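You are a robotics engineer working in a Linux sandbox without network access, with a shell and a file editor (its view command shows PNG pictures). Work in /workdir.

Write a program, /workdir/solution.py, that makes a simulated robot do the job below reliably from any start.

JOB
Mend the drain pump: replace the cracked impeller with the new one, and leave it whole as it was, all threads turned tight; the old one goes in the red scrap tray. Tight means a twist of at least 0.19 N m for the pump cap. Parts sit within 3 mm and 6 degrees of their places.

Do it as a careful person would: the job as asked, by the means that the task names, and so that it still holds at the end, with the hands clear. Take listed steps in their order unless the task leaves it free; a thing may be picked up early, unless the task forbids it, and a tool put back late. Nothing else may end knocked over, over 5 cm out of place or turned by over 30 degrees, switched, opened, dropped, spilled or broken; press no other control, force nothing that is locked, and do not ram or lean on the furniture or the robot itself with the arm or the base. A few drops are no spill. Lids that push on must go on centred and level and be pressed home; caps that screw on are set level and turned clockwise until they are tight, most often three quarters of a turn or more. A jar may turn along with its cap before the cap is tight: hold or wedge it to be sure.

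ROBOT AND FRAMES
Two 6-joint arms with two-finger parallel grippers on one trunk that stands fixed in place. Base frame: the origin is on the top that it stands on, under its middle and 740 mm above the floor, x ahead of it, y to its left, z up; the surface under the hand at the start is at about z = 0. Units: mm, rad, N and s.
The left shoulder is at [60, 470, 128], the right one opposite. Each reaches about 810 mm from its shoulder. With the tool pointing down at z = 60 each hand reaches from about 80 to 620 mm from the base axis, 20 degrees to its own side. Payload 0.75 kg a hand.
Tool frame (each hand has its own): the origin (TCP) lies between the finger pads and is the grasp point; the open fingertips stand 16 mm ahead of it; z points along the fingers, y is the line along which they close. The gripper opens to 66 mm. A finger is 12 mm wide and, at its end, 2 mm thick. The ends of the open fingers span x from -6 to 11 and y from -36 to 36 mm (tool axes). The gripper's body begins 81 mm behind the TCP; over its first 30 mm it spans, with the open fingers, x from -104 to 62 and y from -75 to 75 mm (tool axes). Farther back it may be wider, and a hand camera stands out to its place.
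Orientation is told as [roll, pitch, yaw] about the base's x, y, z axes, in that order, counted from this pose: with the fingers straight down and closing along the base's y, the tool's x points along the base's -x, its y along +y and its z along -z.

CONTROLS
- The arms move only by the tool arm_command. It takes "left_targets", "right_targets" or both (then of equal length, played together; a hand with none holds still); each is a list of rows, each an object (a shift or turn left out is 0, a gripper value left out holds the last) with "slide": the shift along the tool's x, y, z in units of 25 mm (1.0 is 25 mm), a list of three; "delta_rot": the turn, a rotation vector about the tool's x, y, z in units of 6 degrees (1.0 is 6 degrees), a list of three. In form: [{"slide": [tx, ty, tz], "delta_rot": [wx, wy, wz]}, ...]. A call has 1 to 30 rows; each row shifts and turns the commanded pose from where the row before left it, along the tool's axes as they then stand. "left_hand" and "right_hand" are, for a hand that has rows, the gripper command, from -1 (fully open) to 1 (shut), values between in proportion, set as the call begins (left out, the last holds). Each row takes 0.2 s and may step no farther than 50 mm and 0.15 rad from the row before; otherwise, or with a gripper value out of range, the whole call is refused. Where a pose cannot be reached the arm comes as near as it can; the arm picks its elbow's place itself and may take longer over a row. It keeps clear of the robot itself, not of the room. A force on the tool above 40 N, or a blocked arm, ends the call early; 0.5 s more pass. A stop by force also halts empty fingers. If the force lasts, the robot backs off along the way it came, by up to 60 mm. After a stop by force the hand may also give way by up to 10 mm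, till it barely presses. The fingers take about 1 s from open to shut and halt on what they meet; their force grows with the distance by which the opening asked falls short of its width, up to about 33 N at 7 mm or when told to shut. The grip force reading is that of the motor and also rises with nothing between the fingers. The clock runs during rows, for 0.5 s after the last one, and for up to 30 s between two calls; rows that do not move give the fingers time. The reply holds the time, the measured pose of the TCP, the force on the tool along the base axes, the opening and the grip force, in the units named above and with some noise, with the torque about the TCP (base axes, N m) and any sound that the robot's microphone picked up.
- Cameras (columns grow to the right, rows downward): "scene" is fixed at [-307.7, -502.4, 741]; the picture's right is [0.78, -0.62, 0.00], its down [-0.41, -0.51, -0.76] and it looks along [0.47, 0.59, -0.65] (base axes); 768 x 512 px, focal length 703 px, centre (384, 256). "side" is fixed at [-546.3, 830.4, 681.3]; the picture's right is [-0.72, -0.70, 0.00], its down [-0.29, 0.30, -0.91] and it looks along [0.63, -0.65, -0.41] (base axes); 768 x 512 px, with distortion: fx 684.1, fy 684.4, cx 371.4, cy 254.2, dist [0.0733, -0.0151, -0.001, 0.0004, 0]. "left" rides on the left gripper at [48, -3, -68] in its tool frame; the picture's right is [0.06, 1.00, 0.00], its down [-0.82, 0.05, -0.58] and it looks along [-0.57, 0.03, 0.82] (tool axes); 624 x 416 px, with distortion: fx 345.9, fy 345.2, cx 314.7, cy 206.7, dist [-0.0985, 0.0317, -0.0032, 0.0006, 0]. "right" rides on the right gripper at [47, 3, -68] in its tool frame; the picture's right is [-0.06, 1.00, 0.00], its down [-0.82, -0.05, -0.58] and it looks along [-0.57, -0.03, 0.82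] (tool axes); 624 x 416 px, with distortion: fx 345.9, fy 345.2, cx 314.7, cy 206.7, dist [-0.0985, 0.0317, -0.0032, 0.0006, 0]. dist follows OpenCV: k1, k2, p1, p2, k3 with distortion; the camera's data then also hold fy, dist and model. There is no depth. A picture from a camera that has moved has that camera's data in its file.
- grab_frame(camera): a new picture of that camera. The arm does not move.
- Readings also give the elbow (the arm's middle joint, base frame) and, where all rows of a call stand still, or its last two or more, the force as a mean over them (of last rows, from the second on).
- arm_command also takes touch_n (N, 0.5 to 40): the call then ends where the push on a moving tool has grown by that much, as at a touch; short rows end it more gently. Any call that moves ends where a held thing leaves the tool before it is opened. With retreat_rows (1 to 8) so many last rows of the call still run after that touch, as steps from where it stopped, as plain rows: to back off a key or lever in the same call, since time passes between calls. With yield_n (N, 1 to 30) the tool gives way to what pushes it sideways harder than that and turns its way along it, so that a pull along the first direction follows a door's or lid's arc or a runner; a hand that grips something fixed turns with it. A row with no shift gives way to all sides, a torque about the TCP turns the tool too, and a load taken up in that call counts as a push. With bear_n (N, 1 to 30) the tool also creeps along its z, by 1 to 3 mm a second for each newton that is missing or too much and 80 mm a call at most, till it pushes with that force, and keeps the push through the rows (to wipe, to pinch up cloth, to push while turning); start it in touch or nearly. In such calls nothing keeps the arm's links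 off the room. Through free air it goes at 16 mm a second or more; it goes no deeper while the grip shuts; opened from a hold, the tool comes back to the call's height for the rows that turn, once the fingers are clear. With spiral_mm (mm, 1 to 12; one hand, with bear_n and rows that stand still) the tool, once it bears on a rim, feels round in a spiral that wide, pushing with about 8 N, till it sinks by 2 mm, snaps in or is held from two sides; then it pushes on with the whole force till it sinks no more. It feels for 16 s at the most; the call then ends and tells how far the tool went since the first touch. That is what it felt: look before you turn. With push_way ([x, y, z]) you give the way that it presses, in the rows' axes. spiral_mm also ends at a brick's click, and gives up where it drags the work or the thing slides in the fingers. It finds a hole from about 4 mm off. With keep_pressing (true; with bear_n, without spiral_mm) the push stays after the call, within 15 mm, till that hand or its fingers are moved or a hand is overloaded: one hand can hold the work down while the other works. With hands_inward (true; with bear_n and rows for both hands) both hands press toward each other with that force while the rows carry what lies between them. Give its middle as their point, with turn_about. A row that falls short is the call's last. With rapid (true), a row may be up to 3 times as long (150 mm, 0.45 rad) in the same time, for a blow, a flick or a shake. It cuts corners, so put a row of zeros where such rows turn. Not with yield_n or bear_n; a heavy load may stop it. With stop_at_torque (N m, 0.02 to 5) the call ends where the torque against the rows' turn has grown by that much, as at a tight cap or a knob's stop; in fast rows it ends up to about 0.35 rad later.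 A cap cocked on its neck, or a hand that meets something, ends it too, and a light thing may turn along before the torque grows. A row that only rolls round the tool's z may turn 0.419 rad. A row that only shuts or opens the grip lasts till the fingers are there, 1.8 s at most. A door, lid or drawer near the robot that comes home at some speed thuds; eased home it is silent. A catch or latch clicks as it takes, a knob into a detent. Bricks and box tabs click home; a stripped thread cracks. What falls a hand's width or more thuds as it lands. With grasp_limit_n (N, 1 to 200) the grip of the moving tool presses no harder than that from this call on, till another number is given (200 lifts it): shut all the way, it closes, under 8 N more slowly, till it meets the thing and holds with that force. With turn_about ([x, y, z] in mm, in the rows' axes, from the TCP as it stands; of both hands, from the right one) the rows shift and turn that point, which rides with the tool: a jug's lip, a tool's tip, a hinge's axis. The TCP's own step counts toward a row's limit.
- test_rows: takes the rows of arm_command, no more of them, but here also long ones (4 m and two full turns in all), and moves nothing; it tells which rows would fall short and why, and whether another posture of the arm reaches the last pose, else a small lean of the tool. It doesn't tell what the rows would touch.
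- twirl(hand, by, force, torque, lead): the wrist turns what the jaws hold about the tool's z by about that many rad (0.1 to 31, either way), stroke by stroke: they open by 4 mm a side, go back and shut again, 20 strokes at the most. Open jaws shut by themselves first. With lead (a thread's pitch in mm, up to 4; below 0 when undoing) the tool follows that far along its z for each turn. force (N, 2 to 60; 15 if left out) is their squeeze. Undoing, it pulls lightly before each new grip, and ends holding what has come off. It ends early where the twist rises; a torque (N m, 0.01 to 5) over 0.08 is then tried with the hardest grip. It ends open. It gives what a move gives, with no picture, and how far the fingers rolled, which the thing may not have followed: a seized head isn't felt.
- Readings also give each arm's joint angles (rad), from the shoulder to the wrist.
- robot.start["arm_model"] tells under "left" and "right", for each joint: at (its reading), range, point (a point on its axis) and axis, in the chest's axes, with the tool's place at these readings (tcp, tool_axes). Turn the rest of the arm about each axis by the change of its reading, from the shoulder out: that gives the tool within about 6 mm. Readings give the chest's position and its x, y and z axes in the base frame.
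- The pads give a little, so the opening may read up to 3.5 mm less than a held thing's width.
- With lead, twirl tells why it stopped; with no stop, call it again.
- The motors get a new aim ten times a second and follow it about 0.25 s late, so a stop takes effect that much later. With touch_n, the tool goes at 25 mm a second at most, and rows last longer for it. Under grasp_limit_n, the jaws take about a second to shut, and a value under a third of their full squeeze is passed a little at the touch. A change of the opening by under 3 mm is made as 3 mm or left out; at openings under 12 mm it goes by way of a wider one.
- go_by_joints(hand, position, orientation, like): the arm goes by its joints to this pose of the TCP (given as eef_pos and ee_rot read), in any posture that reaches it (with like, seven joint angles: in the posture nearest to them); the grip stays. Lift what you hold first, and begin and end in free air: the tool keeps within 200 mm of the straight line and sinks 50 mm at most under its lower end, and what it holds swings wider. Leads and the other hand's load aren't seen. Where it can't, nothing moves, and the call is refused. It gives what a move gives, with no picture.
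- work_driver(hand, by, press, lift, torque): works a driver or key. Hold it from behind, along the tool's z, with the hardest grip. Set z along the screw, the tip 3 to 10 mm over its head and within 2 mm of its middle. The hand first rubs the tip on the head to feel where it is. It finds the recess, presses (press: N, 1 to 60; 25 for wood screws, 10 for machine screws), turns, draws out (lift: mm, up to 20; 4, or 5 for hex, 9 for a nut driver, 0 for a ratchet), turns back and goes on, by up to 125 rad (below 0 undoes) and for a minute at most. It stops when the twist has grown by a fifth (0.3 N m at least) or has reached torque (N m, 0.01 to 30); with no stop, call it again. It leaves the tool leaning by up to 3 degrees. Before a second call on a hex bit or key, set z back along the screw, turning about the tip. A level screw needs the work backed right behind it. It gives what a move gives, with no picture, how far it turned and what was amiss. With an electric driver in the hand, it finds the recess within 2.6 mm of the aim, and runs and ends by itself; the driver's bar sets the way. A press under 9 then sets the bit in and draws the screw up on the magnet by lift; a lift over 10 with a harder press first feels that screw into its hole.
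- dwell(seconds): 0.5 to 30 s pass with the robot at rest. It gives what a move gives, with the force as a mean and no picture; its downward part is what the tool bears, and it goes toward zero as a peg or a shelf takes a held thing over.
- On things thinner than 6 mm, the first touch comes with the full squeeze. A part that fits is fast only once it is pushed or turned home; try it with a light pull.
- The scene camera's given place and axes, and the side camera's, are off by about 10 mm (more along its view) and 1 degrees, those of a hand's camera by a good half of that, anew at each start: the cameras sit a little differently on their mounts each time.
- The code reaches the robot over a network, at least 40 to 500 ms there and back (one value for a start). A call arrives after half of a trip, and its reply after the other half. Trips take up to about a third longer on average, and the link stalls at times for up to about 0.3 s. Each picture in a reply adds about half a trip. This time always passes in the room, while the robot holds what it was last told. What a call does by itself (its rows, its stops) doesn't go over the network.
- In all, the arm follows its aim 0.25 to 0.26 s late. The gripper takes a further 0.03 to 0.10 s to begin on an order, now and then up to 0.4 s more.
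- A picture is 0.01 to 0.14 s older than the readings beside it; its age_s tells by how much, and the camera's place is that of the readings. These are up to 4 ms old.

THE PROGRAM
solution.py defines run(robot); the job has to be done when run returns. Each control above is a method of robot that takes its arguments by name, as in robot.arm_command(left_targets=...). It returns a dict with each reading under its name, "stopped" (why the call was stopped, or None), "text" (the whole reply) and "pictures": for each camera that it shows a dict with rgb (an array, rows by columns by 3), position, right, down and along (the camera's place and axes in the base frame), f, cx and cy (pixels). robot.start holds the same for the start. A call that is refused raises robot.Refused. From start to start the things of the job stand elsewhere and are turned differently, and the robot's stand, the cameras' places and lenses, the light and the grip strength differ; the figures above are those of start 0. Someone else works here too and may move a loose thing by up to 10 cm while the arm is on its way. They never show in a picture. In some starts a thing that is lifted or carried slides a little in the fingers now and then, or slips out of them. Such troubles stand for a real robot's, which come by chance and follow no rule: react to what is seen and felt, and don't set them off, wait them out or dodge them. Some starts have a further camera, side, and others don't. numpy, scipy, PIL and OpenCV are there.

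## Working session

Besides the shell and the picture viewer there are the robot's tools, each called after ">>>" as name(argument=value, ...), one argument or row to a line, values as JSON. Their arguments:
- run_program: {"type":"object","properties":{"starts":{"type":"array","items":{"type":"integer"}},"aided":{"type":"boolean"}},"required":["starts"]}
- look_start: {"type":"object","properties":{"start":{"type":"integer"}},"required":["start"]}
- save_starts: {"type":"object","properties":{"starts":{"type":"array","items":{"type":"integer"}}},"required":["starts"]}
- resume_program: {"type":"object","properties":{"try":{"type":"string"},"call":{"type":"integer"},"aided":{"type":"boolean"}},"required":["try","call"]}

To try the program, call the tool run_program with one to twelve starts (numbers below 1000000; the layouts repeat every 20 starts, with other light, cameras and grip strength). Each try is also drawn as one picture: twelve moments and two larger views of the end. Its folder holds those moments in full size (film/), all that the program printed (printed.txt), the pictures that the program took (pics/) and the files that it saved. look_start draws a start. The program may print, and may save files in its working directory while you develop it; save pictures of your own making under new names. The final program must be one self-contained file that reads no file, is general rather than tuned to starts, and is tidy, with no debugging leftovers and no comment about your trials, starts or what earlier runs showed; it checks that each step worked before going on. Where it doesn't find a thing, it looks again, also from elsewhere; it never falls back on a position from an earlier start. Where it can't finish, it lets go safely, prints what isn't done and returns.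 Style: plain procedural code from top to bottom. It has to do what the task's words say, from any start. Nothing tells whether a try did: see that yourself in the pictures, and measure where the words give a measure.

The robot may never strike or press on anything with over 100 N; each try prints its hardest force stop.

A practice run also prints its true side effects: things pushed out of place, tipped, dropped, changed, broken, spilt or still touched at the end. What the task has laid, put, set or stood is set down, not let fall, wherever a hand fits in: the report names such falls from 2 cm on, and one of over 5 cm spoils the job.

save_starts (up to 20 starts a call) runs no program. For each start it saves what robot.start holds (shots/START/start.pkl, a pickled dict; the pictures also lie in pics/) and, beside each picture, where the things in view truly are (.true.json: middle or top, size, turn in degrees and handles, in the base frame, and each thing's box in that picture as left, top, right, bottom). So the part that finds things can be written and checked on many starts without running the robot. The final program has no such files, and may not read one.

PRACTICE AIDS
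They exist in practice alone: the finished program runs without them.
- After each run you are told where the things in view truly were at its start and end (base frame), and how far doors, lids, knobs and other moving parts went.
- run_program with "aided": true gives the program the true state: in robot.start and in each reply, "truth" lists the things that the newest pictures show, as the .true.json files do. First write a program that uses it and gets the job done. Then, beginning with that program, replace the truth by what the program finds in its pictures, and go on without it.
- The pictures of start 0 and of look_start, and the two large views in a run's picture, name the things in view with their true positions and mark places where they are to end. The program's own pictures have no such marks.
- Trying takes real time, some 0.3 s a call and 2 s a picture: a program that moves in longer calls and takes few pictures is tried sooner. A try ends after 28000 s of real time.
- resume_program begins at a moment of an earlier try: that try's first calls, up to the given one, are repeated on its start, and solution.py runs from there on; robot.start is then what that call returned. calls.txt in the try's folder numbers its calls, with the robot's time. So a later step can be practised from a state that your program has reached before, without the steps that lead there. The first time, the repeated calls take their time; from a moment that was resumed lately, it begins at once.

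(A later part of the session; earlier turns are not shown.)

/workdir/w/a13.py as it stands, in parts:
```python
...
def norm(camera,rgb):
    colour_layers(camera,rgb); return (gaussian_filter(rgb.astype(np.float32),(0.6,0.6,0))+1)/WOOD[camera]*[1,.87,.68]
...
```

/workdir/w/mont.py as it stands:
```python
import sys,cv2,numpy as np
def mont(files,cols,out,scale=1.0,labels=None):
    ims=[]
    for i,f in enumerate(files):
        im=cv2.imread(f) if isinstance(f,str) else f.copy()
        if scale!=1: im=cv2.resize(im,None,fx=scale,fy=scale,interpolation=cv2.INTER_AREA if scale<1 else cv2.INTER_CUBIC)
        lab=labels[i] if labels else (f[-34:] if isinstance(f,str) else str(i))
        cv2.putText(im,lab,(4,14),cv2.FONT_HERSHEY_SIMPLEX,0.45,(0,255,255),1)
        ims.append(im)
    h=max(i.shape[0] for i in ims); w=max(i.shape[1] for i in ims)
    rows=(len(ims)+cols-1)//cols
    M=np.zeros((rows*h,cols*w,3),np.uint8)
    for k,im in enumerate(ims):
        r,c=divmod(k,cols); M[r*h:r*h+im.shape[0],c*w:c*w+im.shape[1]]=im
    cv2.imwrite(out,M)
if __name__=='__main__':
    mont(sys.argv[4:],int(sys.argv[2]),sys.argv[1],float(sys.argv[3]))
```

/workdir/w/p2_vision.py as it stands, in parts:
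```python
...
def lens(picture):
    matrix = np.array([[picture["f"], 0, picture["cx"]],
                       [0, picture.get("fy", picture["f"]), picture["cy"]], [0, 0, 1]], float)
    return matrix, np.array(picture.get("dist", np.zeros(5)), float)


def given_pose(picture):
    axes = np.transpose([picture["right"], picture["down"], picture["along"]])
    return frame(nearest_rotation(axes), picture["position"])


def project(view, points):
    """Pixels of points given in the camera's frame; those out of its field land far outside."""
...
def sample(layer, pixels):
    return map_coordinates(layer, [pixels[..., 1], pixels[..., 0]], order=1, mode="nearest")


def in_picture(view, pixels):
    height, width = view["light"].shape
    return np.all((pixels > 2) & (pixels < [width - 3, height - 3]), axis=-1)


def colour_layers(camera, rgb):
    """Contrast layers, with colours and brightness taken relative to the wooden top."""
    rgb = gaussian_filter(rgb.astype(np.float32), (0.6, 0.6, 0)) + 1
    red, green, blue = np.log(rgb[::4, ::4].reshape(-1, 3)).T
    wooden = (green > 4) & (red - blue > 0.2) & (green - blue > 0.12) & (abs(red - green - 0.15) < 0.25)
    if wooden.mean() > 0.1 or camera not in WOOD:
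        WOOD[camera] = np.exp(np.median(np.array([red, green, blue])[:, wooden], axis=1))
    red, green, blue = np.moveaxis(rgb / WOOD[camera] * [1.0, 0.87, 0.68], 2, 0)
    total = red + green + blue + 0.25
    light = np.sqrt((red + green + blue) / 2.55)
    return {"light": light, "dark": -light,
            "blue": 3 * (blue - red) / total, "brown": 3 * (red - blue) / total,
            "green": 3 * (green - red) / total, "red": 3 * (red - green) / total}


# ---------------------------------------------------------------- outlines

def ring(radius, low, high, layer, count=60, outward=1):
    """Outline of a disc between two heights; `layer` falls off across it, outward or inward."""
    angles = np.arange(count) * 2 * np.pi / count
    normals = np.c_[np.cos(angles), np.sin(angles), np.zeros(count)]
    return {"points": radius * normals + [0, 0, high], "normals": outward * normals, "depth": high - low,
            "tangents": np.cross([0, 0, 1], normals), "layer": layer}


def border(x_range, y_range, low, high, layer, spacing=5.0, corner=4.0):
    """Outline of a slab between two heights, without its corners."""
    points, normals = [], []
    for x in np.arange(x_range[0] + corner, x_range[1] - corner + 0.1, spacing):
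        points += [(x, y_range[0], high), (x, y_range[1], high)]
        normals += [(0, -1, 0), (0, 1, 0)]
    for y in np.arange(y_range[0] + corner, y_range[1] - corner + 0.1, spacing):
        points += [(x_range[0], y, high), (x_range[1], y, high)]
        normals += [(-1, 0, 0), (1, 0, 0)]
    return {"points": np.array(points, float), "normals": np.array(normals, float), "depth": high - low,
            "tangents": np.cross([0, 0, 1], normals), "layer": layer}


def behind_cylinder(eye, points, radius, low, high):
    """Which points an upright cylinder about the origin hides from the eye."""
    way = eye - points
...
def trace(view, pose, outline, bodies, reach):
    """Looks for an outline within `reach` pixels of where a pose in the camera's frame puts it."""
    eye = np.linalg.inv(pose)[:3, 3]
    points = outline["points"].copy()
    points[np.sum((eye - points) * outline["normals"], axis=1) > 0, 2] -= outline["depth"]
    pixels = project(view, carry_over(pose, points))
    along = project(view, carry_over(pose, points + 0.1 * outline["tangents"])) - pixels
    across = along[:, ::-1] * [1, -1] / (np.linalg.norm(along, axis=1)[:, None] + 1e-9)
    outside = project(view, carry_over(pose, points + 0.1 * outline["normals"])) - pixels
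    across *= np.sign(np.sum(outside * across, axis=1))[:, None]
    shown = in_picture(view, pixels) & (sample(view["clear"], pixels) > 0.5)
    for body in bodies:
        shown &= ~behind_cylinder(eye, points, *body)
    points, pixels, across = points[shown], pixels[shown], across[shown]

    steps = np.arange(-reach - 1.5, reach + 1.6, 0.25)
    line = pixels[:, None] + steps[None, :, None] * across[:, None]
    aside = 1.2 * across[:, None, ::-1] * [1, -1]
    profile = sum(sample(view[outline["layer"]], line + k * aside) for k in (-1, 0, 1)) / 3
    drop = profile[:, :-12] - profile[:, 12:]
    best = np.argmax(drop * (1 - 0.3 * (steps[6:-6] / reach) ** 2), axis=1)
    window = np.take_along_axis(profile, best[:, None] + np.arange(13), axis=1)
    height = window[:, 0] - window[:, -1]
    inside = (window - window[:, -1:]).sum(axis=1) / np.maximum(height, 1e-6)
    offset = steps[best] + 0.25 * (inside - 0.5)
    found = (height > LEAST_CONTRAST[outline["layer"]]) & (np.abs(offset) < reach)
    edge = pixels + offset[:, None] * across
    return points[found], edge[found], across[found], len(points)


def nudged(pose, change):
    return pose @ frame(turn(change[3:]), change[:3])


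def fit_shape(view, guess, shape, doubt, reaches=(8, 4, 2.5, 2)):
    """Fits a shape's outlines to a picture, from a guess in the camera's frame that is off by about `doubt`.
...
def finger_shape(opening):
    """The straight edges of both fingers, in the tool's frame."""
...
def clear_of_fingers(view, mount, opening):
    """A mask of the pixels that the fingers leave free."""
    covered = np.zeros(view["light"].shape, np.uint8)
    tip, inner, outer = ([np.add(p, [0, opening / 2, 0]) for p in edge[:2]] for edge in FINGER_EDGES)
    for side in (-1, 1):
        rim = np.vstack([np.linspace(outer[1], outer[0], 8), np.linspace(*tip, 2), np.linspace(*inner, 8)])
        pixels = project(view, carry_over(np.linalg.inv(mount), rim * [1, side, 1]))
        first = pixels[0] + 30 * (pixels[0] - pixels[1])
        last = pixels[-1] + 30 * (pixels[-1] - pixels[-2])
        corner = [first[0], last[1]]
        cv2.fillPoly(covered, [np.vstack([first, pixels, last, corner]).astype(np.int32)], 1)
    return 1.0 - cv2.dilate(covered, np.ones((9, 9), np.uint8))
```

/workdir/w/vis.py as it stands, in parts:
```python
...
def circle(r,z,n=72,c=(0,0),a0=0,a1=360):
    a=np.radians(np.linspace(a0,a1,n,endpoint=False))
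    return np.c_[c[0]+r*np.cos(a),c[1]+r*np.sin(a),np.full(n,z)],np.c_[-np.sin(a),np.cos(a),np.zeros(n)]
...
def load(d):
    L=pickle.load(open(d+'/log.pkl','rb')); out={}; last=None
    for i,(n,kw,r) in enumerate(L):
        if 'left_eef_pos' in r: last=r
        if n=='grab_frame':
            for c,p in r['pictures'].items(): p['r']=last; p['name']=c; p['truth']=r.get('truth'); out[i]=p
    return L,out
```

View /workdir/w/m1.png

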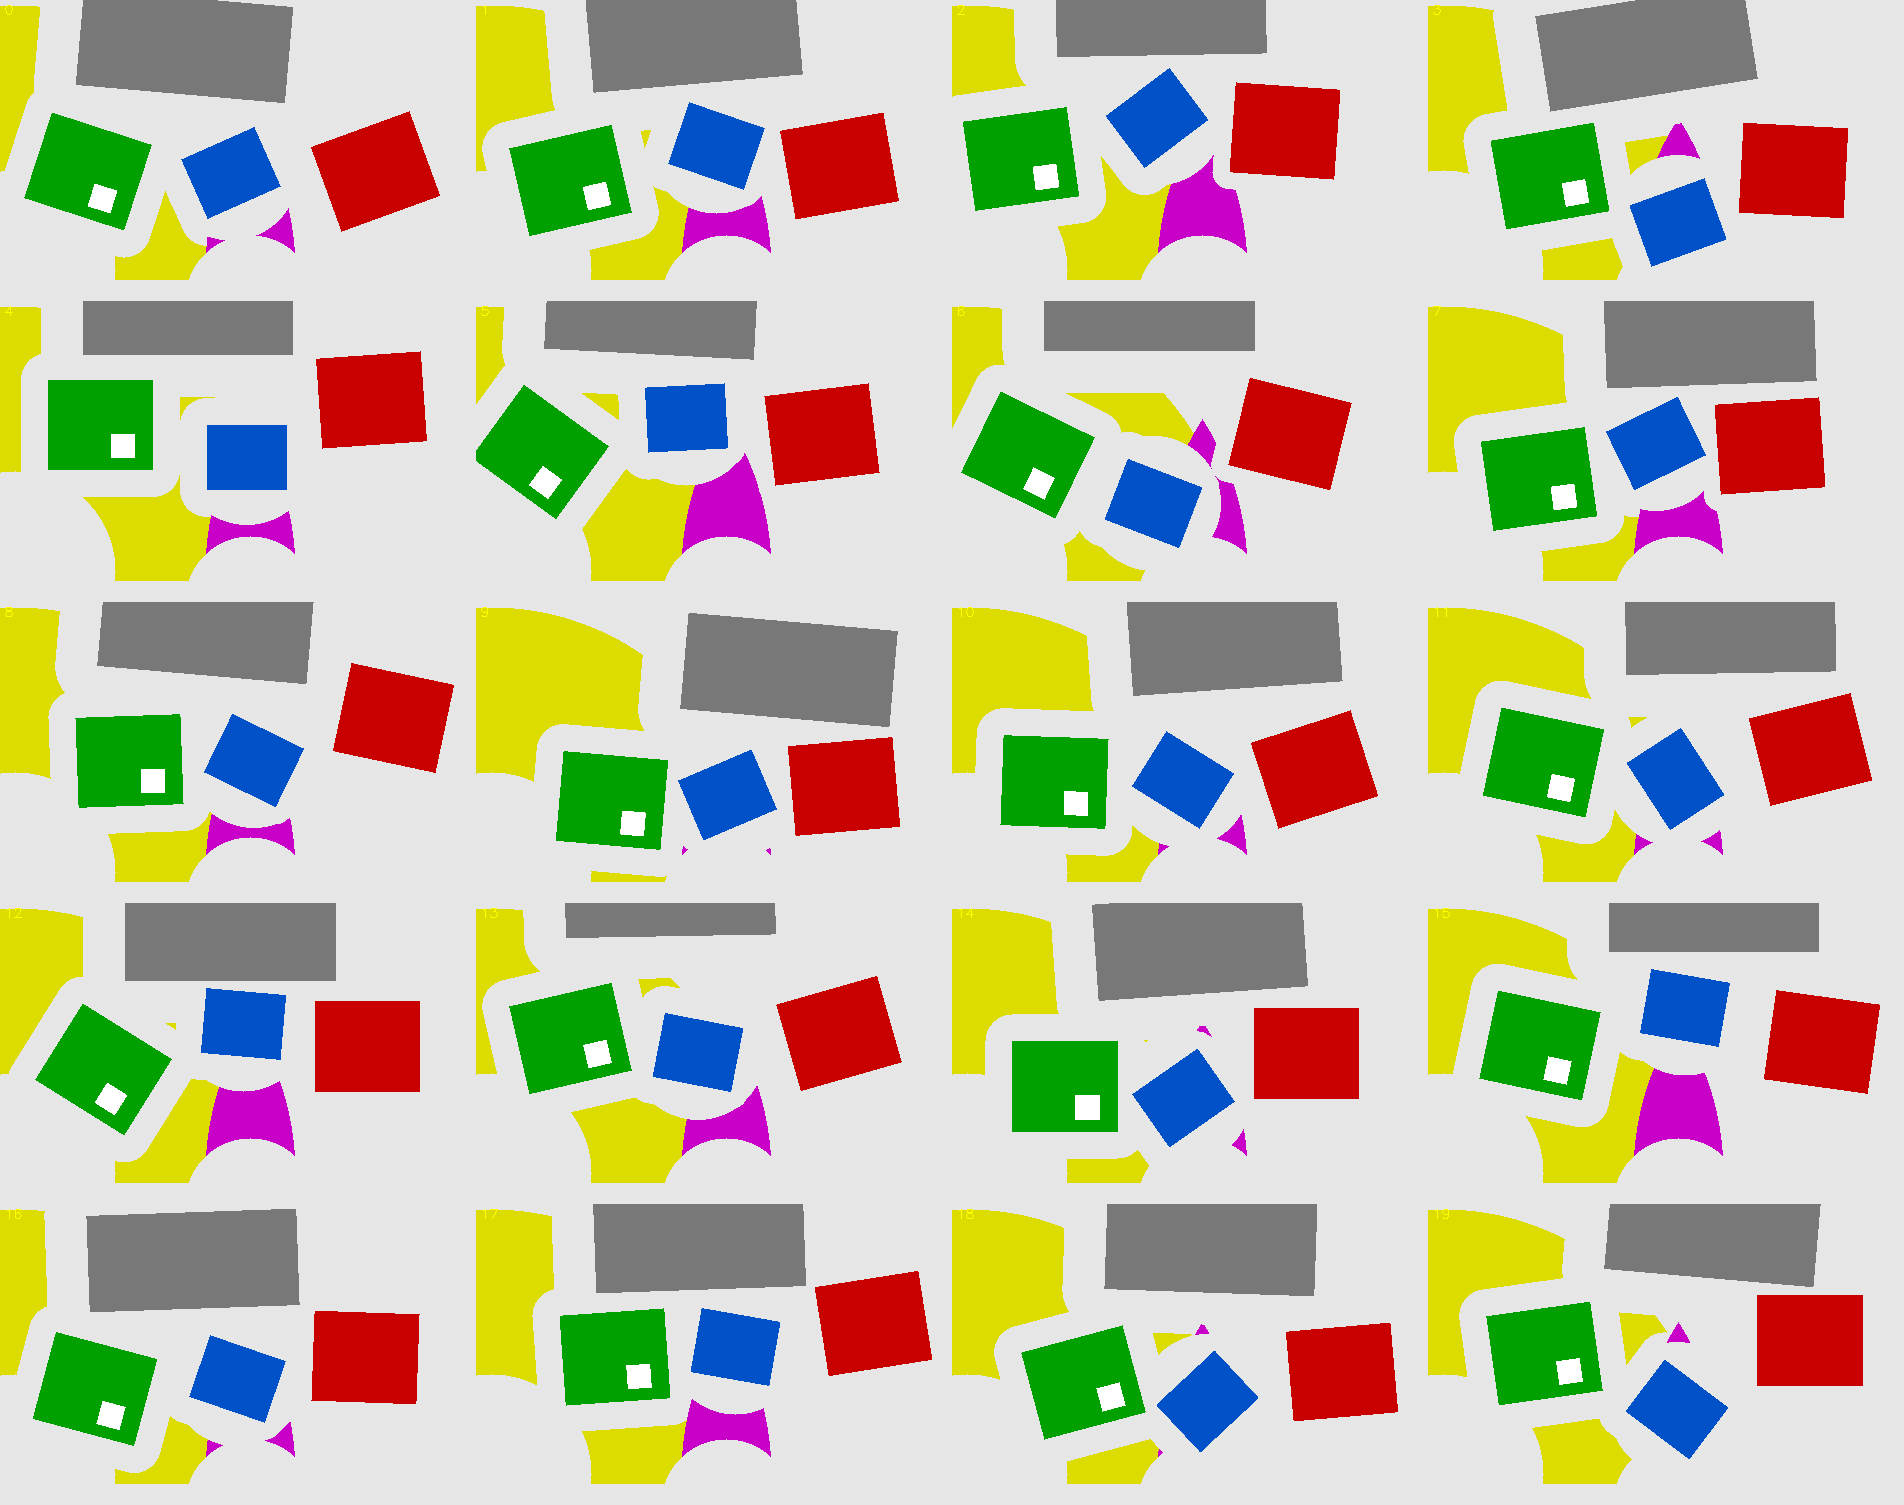

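```bash
cd /workdir; mkdir -p w/old; cp w/p0_const.py w/p1_motion.py w/p2_vision.py w/off.py w/old/; cat > w/p0_const.py <<'E'
"""Mends the drain pump: cap off, strainer out, impeller swapped, strainer and cap back on.

Lengths are in mm and angles in rad. Poses are 4 x 4 matrices. The origin of a
thing lies in the middle of its underside.
"""
import cv2
import numpy as np
from scipy.ndimage import gaussian_filter, map_coordinates
from scipy.spatial.transform import Rotation

HANDS = ("left", "right")
MOVING_JOINTS = [0, 1, 3, 4, 5, 6]
JOINT_FRICTION = np.array([0.002, 0.011, 0.003, 0.0015, 0.0025, 0.004])
JOINT_OFFSET_DOUBT = np.radians([0.6, 0.6, 0.6, 2.5, 2.5, 4.0])
FINGERS_DOWN = np.diag([-1.0, 1.0, -1.0])
JAW_SPAN = 66.0
FINGER_EDGES = [((8.75, -0.1, 16.0), (-1.06, -0.1, 16.07), (0, 0, 1), 10),
                ((-1.06, -0.1, 16.07), (-22.1, 5.72, -42.0), (-1, 0, 0), 40),
                ((8.75, 2.03, 16.0), (16.42, 18.41, -22.0), (1, 0, 0), 40)]
REACH = 547.0
TRAVEL_HEIGHT = 165.0

PLATE = (80.0, 65.0)
TRAY = (105.0, 90.0)
TRAY_FLOOR = 4.0
THREAD_PITCH = 3.0
THREAD_LENGTH = 5 * np.pi
TIGHTENING_TORQUE = 0.3

# seat: height in the pump; grip: place of the TCP on the part; jaws: opening on the way to it;
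# period: turn after which the part looks the same; face: height of its disc.
PARTS = {
    "cap": {"colour": "black", "radius": 42.0, "face": 13.0, "seat": 98.0,
            "grip": (0.0, 0.0, 35.5), "jaws": 36.0, "period": 2 * np.pi},
    "strainer": {"colour": "teal", "radius": 35.0, "face": 2.0, "seat": 88.0,
                 "grip": (2.0, 0.0, 23.5), "jaws": 30.0, "period": np.pi / 6},
    "cracked impeller": {"colour": "brown", "radius": 24.0, "face": 3.0, "seat": 60.0,
                         "grip": (2.0, 0.0, 33.0), "jaws": 26.0, "period": np.pi / 2},
    "new impeller": {"colour": "white", "radius": 24.0, "face": 3.0, "seat": 60.0,
                     "grip": (2.0, 0.0, 33.0), "jaws": 26.0, "period": np.pi / 2},
}

STATE = {}
ARMS = {}
WOOD = {}
PLACES = {}


class Trouble(Exception):
    """A step did not work out."""
E
cat > w/p1_motion.py <<'E'


# ---------------------------------------------------------------- geometry

def frame(rotation=np.eye(3), position=(0, 0, 0)):
    result = np.eye(4)
    result[:3, :3] = rotation
    result[:3, 3] = position
    return result


def turn(vector):
    return cv2.Rodrigues(np.asarray(vector, float))[0]


def turn_vector(rotation):
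    return Rotation.from_matrix(rotation).as_rotvec()


def level(position, yaw=0.0):
    return frame(turn([0, 0, yaw]), position)


def upright_tool(position, yaw):
    return frame(turn([0, 0, yaw]) @ FINGERS_DOWN, position)


def yaw_of(pose):
    return np.arctan2(-pose[0, 1], pose[1, 1])


def carry_over(pose, points):
    return np.asarray(points, float) @ pose[:3, :3].T + pose[:3, 3]


def seen_from(origin, pose):
    return np.linalg.solve(origin, pose)


def gap_between(start, end):
    """Shift and turn, in base axes, that lead from one pose to another."""
    return np.r_[end[:3, 3] - start[:3, 3], turn_vector(end[:3, :3] @ start[:3, :3].T)]


def own_gap(start, end):
    """Shift and turn, in the first pose's own axes, that lead from one pose to another."""
    return gap_between(np.eye(4), seen_from(start, end))


def nudged(pose, change):
    return pose @ frame(turn(change[3:]), change[:3])


def raised(pose, height):
    return frame(pose[:3, :3], pose[:3, 3] + [0, 0, height])


def heading(yaw):
    return np.array([np.cos(yaw), np.sin(yaw), 0.0])


def wrapped(angle, period=2 * np.pi):
    return (angle + period / 2) % period - period / 2


def nearest_rotation(matrix):
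    u, _, v = np.linalg.svd(matrix)
    return u @ v


# ---------------------------------------------------------------- arms

def set_up_arm(hand, start):
    model = start["arm_model"][hand]
    chest = frame(nearest_rotation(np.array(start["chest axes"]).T), start["chest position"])
    axes = np.array(model["axis"])[MOVING_JOINTS] @ chest[:3, :3].T
    ARMS[hand] = {
        "at": np.array(model["at"])[MOVING_JOINTS],
        "points": carry_over(chest, np.array(model["point"])[MOVING_JOINTS]),
        "axes": axes / np.linalg.norm(axes, axis=1)[:, None],
        "tool": chest @ frame(nearest_rotation(np.array(model["tool_axes"]).T), model["tcp"]),
        "mount": seen_from(read_pose(hand), given_pose(start["pictures"][hand])),
        "offset": np.zeros(6),
        "way": np.zeros(6),
        "holds": None,
    }


def kinematics(hand, joints):
    """Tool pose and its Jacobian for these joint angles."""
    arm = ARMS[hand]
    chain, axes, points = np.eye(4), [], []
    for axis, point, angle in zip(arm["axes"], arm["points"], joints - arm["at"]):
        axes.append(chain[:3, :3] @ axis)
        points.append(carry_over(chain, point))
        rotation = turn(axis * angle)
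        chain = chain @ frame(rotation, point - rotation @ point)
    pose = chain @ arm["tool"]
    return pose, np.vstack([np.cross(axes, pose[:3, 3] - np.array(points)).T, np.transpose(axes)])


def joints_for(hand, pose, near):
    """Joint angles next to `near` that give this pose, or None."""
    joints = np.array(near, float)
    for _ in range(40):
        reached, jacobian = kinematics(hand, joints)
        step = np.linalg.solve(jacobian, gap_between(reached, pose))
        size = np.abs(step).max()
        joints += step * min(1.0, 0.4 / max(size, 1e-9))
        if size < 1e-5:
            return joints
    return None


def read_pose(hand):
    reading = STATE["reading"]
    rotation = Rotation.from_euler("xyz", reading[hand + "_ee_rot"]).as_matrix()
    return frame(rotation @ FINGERS_DOWN, reading[hand + "_eef_pos"])


def motor_angles(hand):
    """Joint angles of the motors, resolved as finely as the pose reading allows."""
    coarse = np.array(STATE["reading"][hand + "_joint angles"])[MOVING_JOINTS]
    fine = joints_for(hand, read_pose(hand), coarse)
    return coarse if fine is None else fine


def tool_pose(hand):
    """Where the tool truly is, by the readings and the calibrated joint offsets."""
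    return kinematics(hand, motor_angles(hand) + ARMS[hand]["offset"])[0]


def shoulder(hand):
    return ARMS[hand]["points"][1] * [1, 1, 0]


def distance(hand, points):
    return np.linalg.norm(points[..., :2] - shoulder(hand)[:2], axis=-1)


def azimuth(hand, point):
    x, y = point[:2] - shoulder(hand)[:2]
    return np.arctan2(y, x)


def handy_yaw(hand, point, yaw, period=2 * np.pi, lean=0.0):
    """Of the yaws that differ by whole periods, the one nearest to the arm's direction plus `lean`."""
    middle = azimuth(hand, point) + lean
    return middle + wrapped(yaw - middle, period)


def line_to(hand, goal, step):
    """Motor angles along the straight line from the tool to the goal, rolling the way that the wrist allows."""
    offset = ARMS[hand]["offset"]
    path = [motor_angles(hand) + offset]
    start = kinematics(hand, path[0])[0]
    roll = handy_yaw(hand, goal[:3, 3], yaw_of(goal)) - handy_yaw(hand, start[:3, 3], yaw_of(start))
    tilt = turn_vector(start[:3, :3].T @ turn([0, 0, -roll]) @ goal[:3, :3])
    shift = goal[:3, 3] - start[:3, 3]
    count = int(max(np.linalg.norm(shift) / step, (abs(roll) + np.linalg.norm(tilt)) / 0.11)) + 1
    for share in np.arange(1, count + 1) / count:
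        rotation = turn([0, 0, roll * share]) @ start[:3, :3] @ turn(tilt * share)
        path.append(joints_for(hand, frame(rotation, start[:3, 3] + shift * share), path[-1]))
        if path[-1] is None:
            raise Trouble("a pose is out of the %s arm's reach" % hand)
    return np.array(path) - offset


def play(hand, rows, **options):
    """Plays rows and tells why they were stopped, if they were."""
    for first in range(0, len(rows), 30):
        STATE["reading"] = STATE["robot"].arm_command(**{hand + "_targets": rows[first:first + 30]}, **options)
        if STATE["reading"]["stopped"]:
            break
    return STATE["reading"]["stopped"]


def follow(hand, path, **options):
    """Runs along motor angles, leading each joint by its friction in the way that it turns."""
    arm = ARMS[hand]
    passed, rows = path[0], []
    aim = kinematics(hand, passed + arm["way"] * JOINT_FRICTION)[0]
    for joints in path[1:]:
        turning = np.abs(joints - passed) > 0.2 * JOINT_FRICTION
        arm["way"] = np.where(turning, np.sign(joints - passed), arm["way"])
        passed = np.where(turning, joints, passed)
        before, aim = aim, kinematics(hand, joints + arm["way"] * JOINT_FRICTION)[0]
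        step = own_gap(before, aim)
        rows.append({"slide": (step[:3] / 25).tolist(), "delta_rot": (step[3:] / np.radians(6)).tolist()})
    return play(hand, rows + [{}], **options)


def move(hand, goal, step=25.0, within=None):
    """Straight move of the tool; with `within`, corrected till the tool is that near sideways."""
    aim = goal
    for _ in range(7):
        stopped = follow(hand, line_to(hand, aim, step))
        if stopped:
            raise Trouble("the %s arm was stopped: %s" % (hand, stopped))
        gap = own_gap(tool_pose(hand), goal)
        if within is None or np.linalg.norm(gap * [1, 1, 0.3, 35, 35, 20]) < within:
            return
        aim = nudged(tool_pose(hand), 0.8 * gap)
    if np.linalg.norm(gap[:3]) > 6 + within:
        raise Trouble("the %s arm does not get to its goal" % hand)


def travel(hand, goal, within=None):
    """Moves to a goal by way of a height that clears the pump."""
    here = tool_pose(hand)
    if np.linalg.norm(goal[:2, 3] - here[:2, 3]) > 40:
        if here[2, 3] < TRAVEL_HEIGHT - 8:
            move(hand, raised(here, TRAVEL_HEIGHT - here[2, 3]))
        if goal[2, 3] < TRAVEL_HEIGHT - 8:
            move(hand, raised(goal, TRAVEL_HEIGHT - goal[2, 3]), step=30)
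    move(hand, goal, step=30, within=within)


def park(hand):
    """Draws the hand back to its own side."""
    way = 0.1 * azimuth(hand, np.array([300.0, 0.0]))
    travel(hand, upright_tool(shoulder(hand) + 230 * heading(way) + [0, 0, 250], 5 * way))


def opening(hand):
    return STATE["reading"][hand + "_opening"]


def set_jaws(hand, width):
    play(hand, [{}], **{hand + "_hand": 1 - 2 * width / JAW_SPAN})


def press(hand, force, rows=8, **options):
    """Lets the tool creep down till it bears on something with this force."""
    stopped = play(hand, [{}] * rows, bear_n=force, **options)
    if stopped and "spiral_mm" not in options:
        raise Trouble("the %s arm was stopped: %s" % (hand, stopped))
E
python3 - <<'E'
s=open('/workdir/w/p2_vision.py').read()
a=s.index('def colour_layers'); b=s.index('# ---------------------------------------------------------------- outlines')
s=s[:a]+'''def colour_layers(camera, rgb):
    """Contrast layers and colour masks, with colours and brightness taken relative to the wooden top."""
    rgb = gaussian_filter(rgb.astype(np.float32), (0.6, 0.6, 0)) + 1
    red, green, blue = np.log(rgb[::4, ::4].reshape(-1, 3)).T
    wooden = (green > 4.4) & (red - blue > 0.2) & (green - blue > 0.12) & (abs(red - green - 0.15) < 0.25)
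    if wooden.mean() > 0.12 or camera not in WOOD:
        WOOD[camera] = np.exp(np.median(np.array([red, green, blue])[:, wooden], axis=1))
    red, green, blue = np.moveaxis(rgb / WOOD[camera] * [1.0, 0.87, 0.68], 2, 0).astype(np.float32)
    light = (red + green + blue) / 2.55
    g, b = (green - red) / (0.85 * light + 0.03), (blue - red) / (0.85 * light + 0.03)
    masks = {"wood": (abs(b + 0.37) < 0.16) & (abs(g + 0.15) < 0.12) & (light > 0.4),
             "navy": (b > 0.17) & (g > 0.07) & (g < 0.68 * b),
             "teal": (b > 0.25) & (g > 0.7 * b),
             "green": (g > 0.15) & (b < 0.2) & (g > b + 0.1),
             "red": g < -0.5,
             "brown": (b < -0.46) & (abs(g + 0.32) < 0.11) & (light < 0.8),
             "white": (abs(g) < 0.12) & (abs(b) < 0.21) & (light > 0.5),
             "black": (abs(g) < 0.16) & (b < 0.25) & (light < 0.48)}
    view = {name: mask.astype(np.float32) for name, mask in masks.items()}
    shade = np.sqrt(light + 0.1)
    view.update(light=light, dark=-light, cool=(blue - red) / shade, warm=(red - blue) / shade,
                pale=-(np.abs(blue - red) + np.abs(green - red)) / shade / 1.4)
    return view


def view_of(camera, picture):
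    view = colour_layers(camera, picture["rgb"])
    view.update(lens=lens(picture), pose=given_pose(picture), clear=np.ones_like(view["light"]))
    if camera in HANDS:
        view["pose"] = tool_pose(camera) @ ARMS[camera]["mount"]
        view["clear"] = clear_of_fingers(view, ARMS[camera]["mount"], opening(camera))
    return view


def look(camera):
    return view_of(camera, STATE["robot"].grab_frame(camera=camera)["pictures"][camera])


def layer_at(view, layer, points):
    """A layer's values at points of the room, and which of these are in view."""
    pixels = project(view, carry_over(np.linalg.inv(view["pose"]), points))
    shown = in_picture(view, pixels) & (sample(view["clear"], pixels) > 0.5)
    return sample(view[layer], pixels) * shown, shown


'''+s[b:]
s=s.replace('''def nudged(pose, change):
    return pose @ frame(turn(change[3:]), change[:3])


''','')
s=s.replace('found = (height > LEAST_CONTRAST[outline["layer"]]) & (np.abs(offset) < reach)','found = (height > 0.08) & (np.abs(offset) < reach)')
s=s.replace('return 1.0 - cv2.dilate(covered, np.ones((9, 9), np.uint8))','return 1 - cv2.dilate(covered, np.ones((9, 9), np.uint8)).astype(np.float32)')
s+='''

def calibrate_mount(hand):
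    """Finds the camera's true place on the hand from the open fingers in its picture."""
    view = look(hand)
    view["clear"][:] = 1
    fingers, _, counts = fit_shape(view, np.linalg.inv(ARMS[hand]["mount"]), finger_shape(opening(hand)),
                                   [6, 6, 6, 0.008, 0.008, 0.008], (45, 30, 15, 8, 4, 2, 2))
    if counts[0, 0] < 0.85 * counts[0, 1]:
        return False
    ARMS[hand]["mount"] = np.linalg.inv(fingers)
    return True
'''
open('/workdir/w/p2_vision.py','w').write(s)
E
cat > w/p3_find.py <<'E'


# ---------------------------------------------------------------- things

def pump_shape(cap_height):
    """The pump's plate with its cap at this height, or with the bare rim of its housing."""
    plate = border((-PLATE[0], PLATE[0]), (-PLATE[1], PLATE[1]), 6.8, 9.4, "cool")
    if cap_height is None:
        top = [ring(37.0, 108.0, 108.0, "light", outward=-1), ring(41.0, 108.0, 108.0, "cool")]
    else:
        top = [ring(41.9, cap_height + 10.2, cap_height + 13.8, "dark")]
    return {"outlines": [plate] + top, "bodies": [(40.0, 40.0, 107.0)]}


def part_shape(name):
    if name == "cap":
        outlines = [ring(41.9, 10.2, 13.8, "dark")]
    elif name == "strainer":
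        outlines = [ring(35.0, 0.0, 2.5, "cool"), ring(7.0, 18.5, 18.5, "light", 24)]
    elif name == "new impeller":
        outlines = [ring(24.0, 0.0, 3.0, "light"), ring(24.0, 0.0, 3.0, "pale")]
    else:
        outlines = [ring(24.0, 0.0, 3.0, "dark"), ring(24.0, 0.0, 3.0, "warm")]
    return {"outlines": outlines, "bodies": []}


def footprint(name):
    """Colour, height, half sides and rounding radius of the patch by which a thing is found."""
    if name in PARTS:
        return PARTS[name]["colour"], PARTS[name]["face"] + 2, (0, 0), PARTS[name]["radius"]
    if name == "pump":
        return "navy", 9.0, PLATE, 0.0
    return name.split()[0], 8.0, TRAY, 0.0


def beyond(name, pose, points):
    """How far points lie outside a thing's footprint; negative inside."""
    _, _, half, radius = footprint(name)
    over = np.abs(carry_over(np.linalg.inv(pose), points)[..., :2]) - half
    return np.linalg.norm(np.maximum(over, 0), axis=-1) + np.minimum(over.max(axis=-1), 0) - radius


def grid(centre, span, cell, height=0.0):
    steps = np.arange(-round(span / cell), round(span / cell) + 1) * cell
    x, y = np.meshgrid(centre[0] + steps, centre[1] + steps, indexing="ij")
    return np.dstack([x, y, np.full_like(x, height)])


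def spot(views, name, centre, span):
    """The level pose within `span` of a point at which a thing's patch best fits these views, or None."""
    colour, height, half, radius = footprint(name)
    cell, extent = (2.0 if name in PARTS and span < 200 else 4.0), np.hypot(*half) + radius + 16
    points = grid(centre, span + extent, cell, height)
    own, ground = (np.max([layer_at(view, layer, points)[0] for view in views for layer in layers], axis=0)
                   for layers in ([colour], ["wood", "green", "red"]))
    near = np.abs(points[..., :2] - centre[:2]).max(axis=-1) <= span
    best, found = 0.2, None
    for yaw in ([0.0] if name in PARTS else np.arange(0, np.pi, np.pi / 45)):
        outside = beyond(name, level([0, 0, 0], yaw), grid((0, 0), extent, cell))
        inner, outer = ((m / m.sum()).astype(np.float32)
                        for m in ((outside < 0) & (outside > -25), (outside > 2) & (outside < 14)))
        score = cv2.filter2D(own, -1, inner) * cv2.filter2D(ground, -1, outer) - cv2.filter2D(own, -1, outer)
        peak = np.unravel_index(np.argmax(score * near), score.shape)
        if score[peak] > best:
            best, found = score[peak], level(points[peak] * [1, 1, 0], yaw)
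    return found


def turn_of(view, name, pose):
    """The yaw of a part, within half a period of the pose's, by its lettering, spokes or vanes."""
    if name == "cap":
        marks = np.array([(x, y, 14.0) for x in np.arange(-20, 21, 1.0) for y in np.arange(-26, -17, 1.0)])
        layer, count, aside = "light", 1, [(0, 9, 0), (0, -9, 0)]
    else:
        layer, count, low, high, top = ("cool", 12, 14, 33, 2.5) if name == "strainer" else ("light", 4, 10, 23, 15)
        marks, aside = np.array([(x, 0.0, top) for x in np.arange(low, high)]), [(0, 3, 0), (0, -3, 0)]
    period = PARTS[name]["period"]
    turns, scores = np.arange(-period / 2, period / 2, 0.01), []
    for angle in turns:
        poses = [pose @ level([0, 0, 0], angle + k * period) for k in range(count)]
        points = np.hstack([carry_over(p, marks + np.array([(0, 0, 0)] + aside)[:, None]) for p in poses])
        values, shown = layer_at(view, layer, points)
        ridge = (values[0] - values[1:].mean(axis=0))[shown.all(axis=0)]
        scores.append(ridge.sum() / (len(ridge) + 10))
    return yaw_of(pose) + turns[np.argmax(scores)]


def aim_camera(hand, point, back, height, swing=0.0):
    """Brings the hand to where its camera has a point in view, and takes a picture."""
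    yaw = azimuth(hand, point) + swing
    place = point * [1, 1, 0] - back * heading(yaw)
    reach = distance(hand, place)
    place -= (reach - np.clip(reach, 170, REACH - 15 - 0.5 * max(height - 170, 0))) * heading(azimuth(hand, place))
    travel(hand, upright_tool(place + [0, 0, height], yaw))
    return look(hand)


def survey(name, hands):
    """Looks for a thing all over the table: with the fixed cameras, then with these hands' cameras."""
    middle = np.array([300.0, 0.0, 0.0])
    for camera in STATE["fixed cameras"]:
        found = spot([look(camera)], name, middle, 450)
        if found is not None:
            yield found
    for hand in hands:
        for share, reach in ((0.8, 330), (1.1, 480), (0.3, 330), (1.4, 330), (0.7, 480)):
            point = shoulder(hand) + reach * heading(share * azimuth(hand, middle))
            found = spot([aim_camera(hand, point, 110, 270)], name, point, 300)
            if found is not None:
                yield found


def guesses(name, hands):
    """Places where a thing may be: first where it was last seen."""
    if name in PLACES:
        yield PLACES[name]
    yield from survey(name, hands)


def find_tray(name, hand):
    for guess in guesses(name, [hand]):
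        views = [aim_camera(hand, guess[:3, 3], back, 260) for back in (-10, 90)]
        found = spot(views, name, guess[:3, 3], 130)
        if found is not None:
            PLACES[name] = found
            return found
    raise Trouble("the %s was not found" % name)


# ---------------------------------------------------------------- the pump as a landmark

def weigh_sighting(hand, seen, information, still):
    """Kalman update of the arm's joint offsets and the pump's place from the pump's pose in the hand's camera."""
    arm, joints = ARMS[hand], motor_angles(hand)
    pump = PLACES["pump"] if still else tool_pose(hand) @ arm["mount"] @ seen
    before = np.r_[arm["offset"], pump[:2, 3], yaw_of(pump)]
    doubt = arm["doubt"].copy()
    doubt[:6, :6] += 0.0003 ** 2 * np.eye(6)
    if not still:
        doubt[6:], doubt[:, 6:] = 0, 0
        doubt[6:, 6:] = np.diag([100.0, 100.0, 1.0]) ** 2

    def miss(state):
        camera = kinematics(hand, joints + state[:6])[0] @ arm["mount"]
        return own_gap(seen, seen_from(camera, level([state[6], state[7], 0], state[8])))

    state = before
    for _ in range(3):
        slope = np.transpose([miss(state + 1e-5 * e) - miss(state) for e in np.eye(9)]) / 1e-5
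        noise = np.linalg.inv(information + 1e-6 * np.eye(6)) + 0.0005 ** 2 * slope[:, :6] @ slope[:, :6].T
        spread = slope @ doubt @ slope.T + noise
        surprise = miss(state) + slope @ (before - state)
        gain = doubt @ slope.T @ np.linalg.inv(spread)
        state = before - gain @ surprise
    if surprise @ np.linalg.solve(spread, surprise) > 40:
        return False
    arm["offset"], arm["doubt"] = state[:6], doubt - gain @ slope @ doubt
    PLACES["pump"] = level([state[6], state[7], 0], state[8])
    return True


def fit_pump(hand, view):
    """The pump's pose in the camera's frame and its information matrix, or None."""
    shape, last = pump_shape(STATE["cap height"]), PLACES["pump"]
    found = spot([view], "pump", last[:3, 3], 140)
    starts = [last] if found is None else [last, level(found[:3, 3], yaw_of(last) + wrapped(yaw_of(found) - yaw_of(last), np.pi))]
    best, result = 0.55, None
    for start in starts:
        seen, information, counts = fit_shape(view, seen_from(view["pose"], start), shape,
                                              [12, 12, 8, 0.05, 0.05, 0.1], (24, 16, 8, 4, 2.5, 2))
        share = (counts[:2, 0] / np.maximum(counts[:2, 1], 40)).min()
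        if share > best:
            best, result = share, (seen, information)
    return result


def find_pump(hand):
    """Measures the pump's place with the open hand's camera."""
    set_jaws(hand, JAW_SPAN)
    for guess in guesses("pump", [hand]):
        PLACES["pump"] = guess
        for swing in (0.0, 0.5, -0.5):
            aimed_at = PLACES["pump"][:3, 3]
            sighting = fit_pump(hand, aim_camera(hand, aimed_at, 70, 185, swing))
            if sighting and weigh_sighting(hand, *sighting, still=False):
                if np.linalg.norm(PLACES["pump"][:3, 3] - aimed_at) < 35:
                    return PLACES["pump"]
    raise Trouble("the pump was not found")


def calibrate_arm(hand):
    """Finds the camera's place on the hand, then the joints' offsets from several views of the pump."""
    set_jaws(hand, JAW_SPAN)
    for swing in (0.0, 0.6, -0.6, 1.2):
        if swing:
            move(hand, tool_pose(hand) @ level([0, 0, 0], swing))
        if calibrate_mount(hand):
            break
    else:
        raise Trouble("the %s camera does not show its fingers" % hand)
    for _ in range(3):
        ARMS[hand].update(offset=np.zeros(6), doubt=np.diag(np.r_[JOINT_OFFSET_DOUBT, 1, 1, 1] ** 2))
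        find_pump(hand)
        for back, height, swing in ((120, 150, 0.7), (120, 150, -0.7), (60, 165, 0.0)):
            sighting = fit_pump(hand, aim_camera(hand, PLACES["pump"][:3, 3], back, height, swing))
            if not (sighting and weigh_sighting(hand, *sighting, still=True)):
                break
        else:
            return
    raise Trouble("the %s arm's views of the pump do not agree" % hand)
E
cat > w/off.py <<'E'
import sys,pickle,os; sys.path.insert(0,'w')
for f in ('p0_const','p1_motion','p2_vision','p3_find','p4_job'):
    if os.path.exists(f'w/{f}.py'): exec(compile(open(f'w/{f}.py').read(),f,'exec'))
from mont import mont
from scipy.optimize import least_squares
np.set_printoptions(precision=2, suppress=True, linewidth=220)
inv=np.linalg.inv
D=np.array([1,1,1,57.3,57.3,57.3])
def mk(camera,p):
    if 'r' in p: STATE['reading']=p['r']
    v=view_of(camera,p); v['rgb']=p['rgb']; return v
def loadlog(d):
    L=pickle.load(open(d+'/log.pkl','rb')); out={}; last=None
    for i,(n,kw,r) in enumerate(L):
        if 'left_eef_pos' in r: last=r
        if n=='grab_frame':
            for c,p in r['pictures'].items(): p['r']=last; p['name']=c; p['truth']=r.get('truth'); out[i]=p
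    return L,out
def boot(st):
    STATE['reading']=st; WOOD.clear(); PLACES.clear()
    for h in HANDS: set_up_arm(h,st)
def drawfit(v,pose,shape,s=1,gamma=0.7,im=None):
    if im is None:
        im=(255*(v['rgb'][...,::-1]/255)**gamma).astype(np.uint8); im[v['clear']<0.5,0]=90
        im=cv2.resize(im,None,fx=s,fy=s,interpolation=cv2.INTER_CUBIC)
    for o in shape['outlines']:
        P,E,A,n=trace(v,pose,o,shape['bodies'],2.0); U=project(v,carry_over(pose,P))
        eye=inv(pose)[:3,3]; Q=o['points'].copy(); Q[((eye-Q)*o['normals']).sum(1)>0,2]-=o['depth']
        for u in project(v,carry_over(pose,Q)): cv2.circle(im,tuple(int(x) for x in ((u+.5)*s-.5)*16),12,(0,0,255),-1,cv2.LINE_AA,4)
        for u,e,a in zip(U,E,A): cv2.circle(im,tuple(int(x) for x in ((e+.5)*s-.5)*16),18,(0,255,0) if abs((u-e)@a)<0.9 else (0,200,255),-1,cv2.LINE_AA,4)
    return im
def truth(r,name):
    for o in r.get('truth') or []:
        if o['name']==name: return o
def tpose(o): return level(list(o['centre'][:2])+[o['foot_top_z'][0]],np.radians(o['yaw']))
def classpic(v):
    im=np.zeros(v['light'].shape+(3,),np.uint8)+128
    for n,c in dict(wood=(140,190,220),navy=(200,60,0),teal=(200,200,0),green=(0,170,0),red=(0,0,220),brown=(20,70,140),white=(255,255,255),black=(0,0,0)).items(): im[v[n]>0.5]=c
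    return im
E
cat > w/a15.py <<'E'
exec(open('w/off.py').read())
import json,glob,time
ims=[]
for s in range(20):
    st=pickle.load(open(f'shots/{s}/start.pkl','rb')); boot(st); T={}
    for f in glob.glob(f'shots/{s}/pics/*.true.json'):
        d=json.load(open(f)); d=d if isinstance(d,list) else d.get('things',d)
        for o in d: T[o['name']]=o
    for cam in ('scene','side'):
        if cam not in st['pictures']: continue
        v=mk(cam,st['pictures'][cam]); out=[]; t=time.time()
        if cam=='scene' and s%3==0: ims.append(classpic(v))
        for n,tn in (('pump','drain pump'),('green tray','green spares tray'),('red tray','red scrap tray'),('new impeller','new impeller')):
            f=spot([v],n,np.array([300.,0,0]),450)
            out.append('%-22s'%('None' if f is None else '%4.0f %4.0f %4.0f'%(*(f[:2,3]-T[tn]['centre'][:2]),np.degrees(wrapped(yaw_of(f)-np.radians(T[tn]['yaw']),np.pi)))))
        print('%2d'%s,'%-5s'%cam,*out,'%.1f'%(time.time()-t))
mont(ims[:6],3,'w/m1.png',0.8)
E
python3 w/a15.py
```

```text
 0 scene   41   21    2           50   47    0           42   10    2           44   36  -72         2.7
 0 side   -23   13    2          -18    7   -4          -26   22   -2          -16    0  -72         2.6
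 1 scene   19    0   -3         None                     27  -18    0           19    5   77         2.0
 1 side  None                      8   12    1           11   18    0           11    9   77         2.0
 2 scene  -13  -15    1          -15  -19    2          -11   -7    2          -11  -17   82         2.3
 2 side    11    5    1            9    5   -2            9    1   -2            9    3   82         1.8
 3 scene   -4   -5    2           -9  -21    0          -12    2    1           -3  -14   80         1.7
 3 side     4   -9   -2            7  -13    0            8  -18    1            9  -10   80         1.9
 4 scene    4    9   -2            7   12   -2            5    6   -2            5   17  -90         2.4
 4 side    -4   -3   -2           -1    0   -2           -3   -6   -2         None                   1.8
 5 scene   13   -4   -1           13   -9   -2           14   -1   -1           18   -6  -54         1.8
 5 side    13   -8   -1          -27  -57    2           14  -13   -1           10   -6  -54         1.9
 6 scene   28   10   -1           27   11    0           33    7    0           28    9  -64         2.3
 6 side    -4  -14   -1           -5  -13    0           -3  -13    0           -4  -11  -64         2.2
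 7 scene    0  -13    0           -1  -19    2            1  -13   -2           -1  -17   82         2.3
 7 side     4    3    0            3    5    2            5    3   -2            3    3   82         2.3
 8 scene    0   19    0            1   18    0           -1   18    2            1   17   88         2.4
 8 side    -4   -9    0           -3  -10    0           -1   -6   -2            1   -7   88         2.4
 9 scene  -15  -18   -1          -12  -25   -1          -16   -9    1          -14  -19  -85         2.6
 9 side   -19   -6   -1          -16   -9   -1          -16   -1    1          -14   -7  -85         2.6
10 scene   -9    1   -2           -9    0    0           -2   -4    0          -10   -1  -88         2.6
10 side   -17   13   -6         None                    -10   -4    4           -6   -1  -88         2.6
11 scene   37   30    3           40   26   -2           42   28    0           43   21  -78         2.7
11 side     5    6   -1            8    6   -2            2    8    0            7    5  -78         2.9
12 scene    9  -10   -1          -48  -90   -2           10  -10    2            7   -7  -58         2.6
12 side     1    6   -1            0    6   -2            2   10    2         None                   2.1
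13 scene  -22  -29    1          -14  -28    1         None                    -15  -30   77         1.8
13 side  None                     -6    0    1           -4    5   -2           -3    2   77         1.7
14 scene    1   10   -1            6    9   -2            0   12   -2            8    6  -90         1.9
14 side     5   -6   -1            6   -3    2            4    0   -2            8   -2  -90         2.5
15 scene   -3   13    0          -16  -57    2            1   15    2           -2   10  -78         2.4
15 side   -31   -3   -4          -16   -5   -2          -23   -1   -2          -18  -10  -78         2.4
16 scene   -7   14    1          -11   13    1           -2   18    0           -6   13  -75         2.4
16 side   -15    6    1          -15    1    1          -14   10    0          -14    5  -75         2.4
17 scene  -27  -30    0          -27  -31   -2          -22  -42    1          -24  -31   86         2.0
17 side  None                      1   -3    2         None                      4   -7   86         2.3
18 scene   -2   -6   -1            0  -10   -1           -1   -9    1            1   -7   75         2.2
18 side     6   -6   -1            8   -6   -1            7   -9    1            9   -7   75         2.4
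19 scene   10   29   87           42   92  -90           36   51  -90           42   62   82         2.3
19 side     6    5   -1          -18  -88   58            8   11    2            6   -2   82         2.4
```

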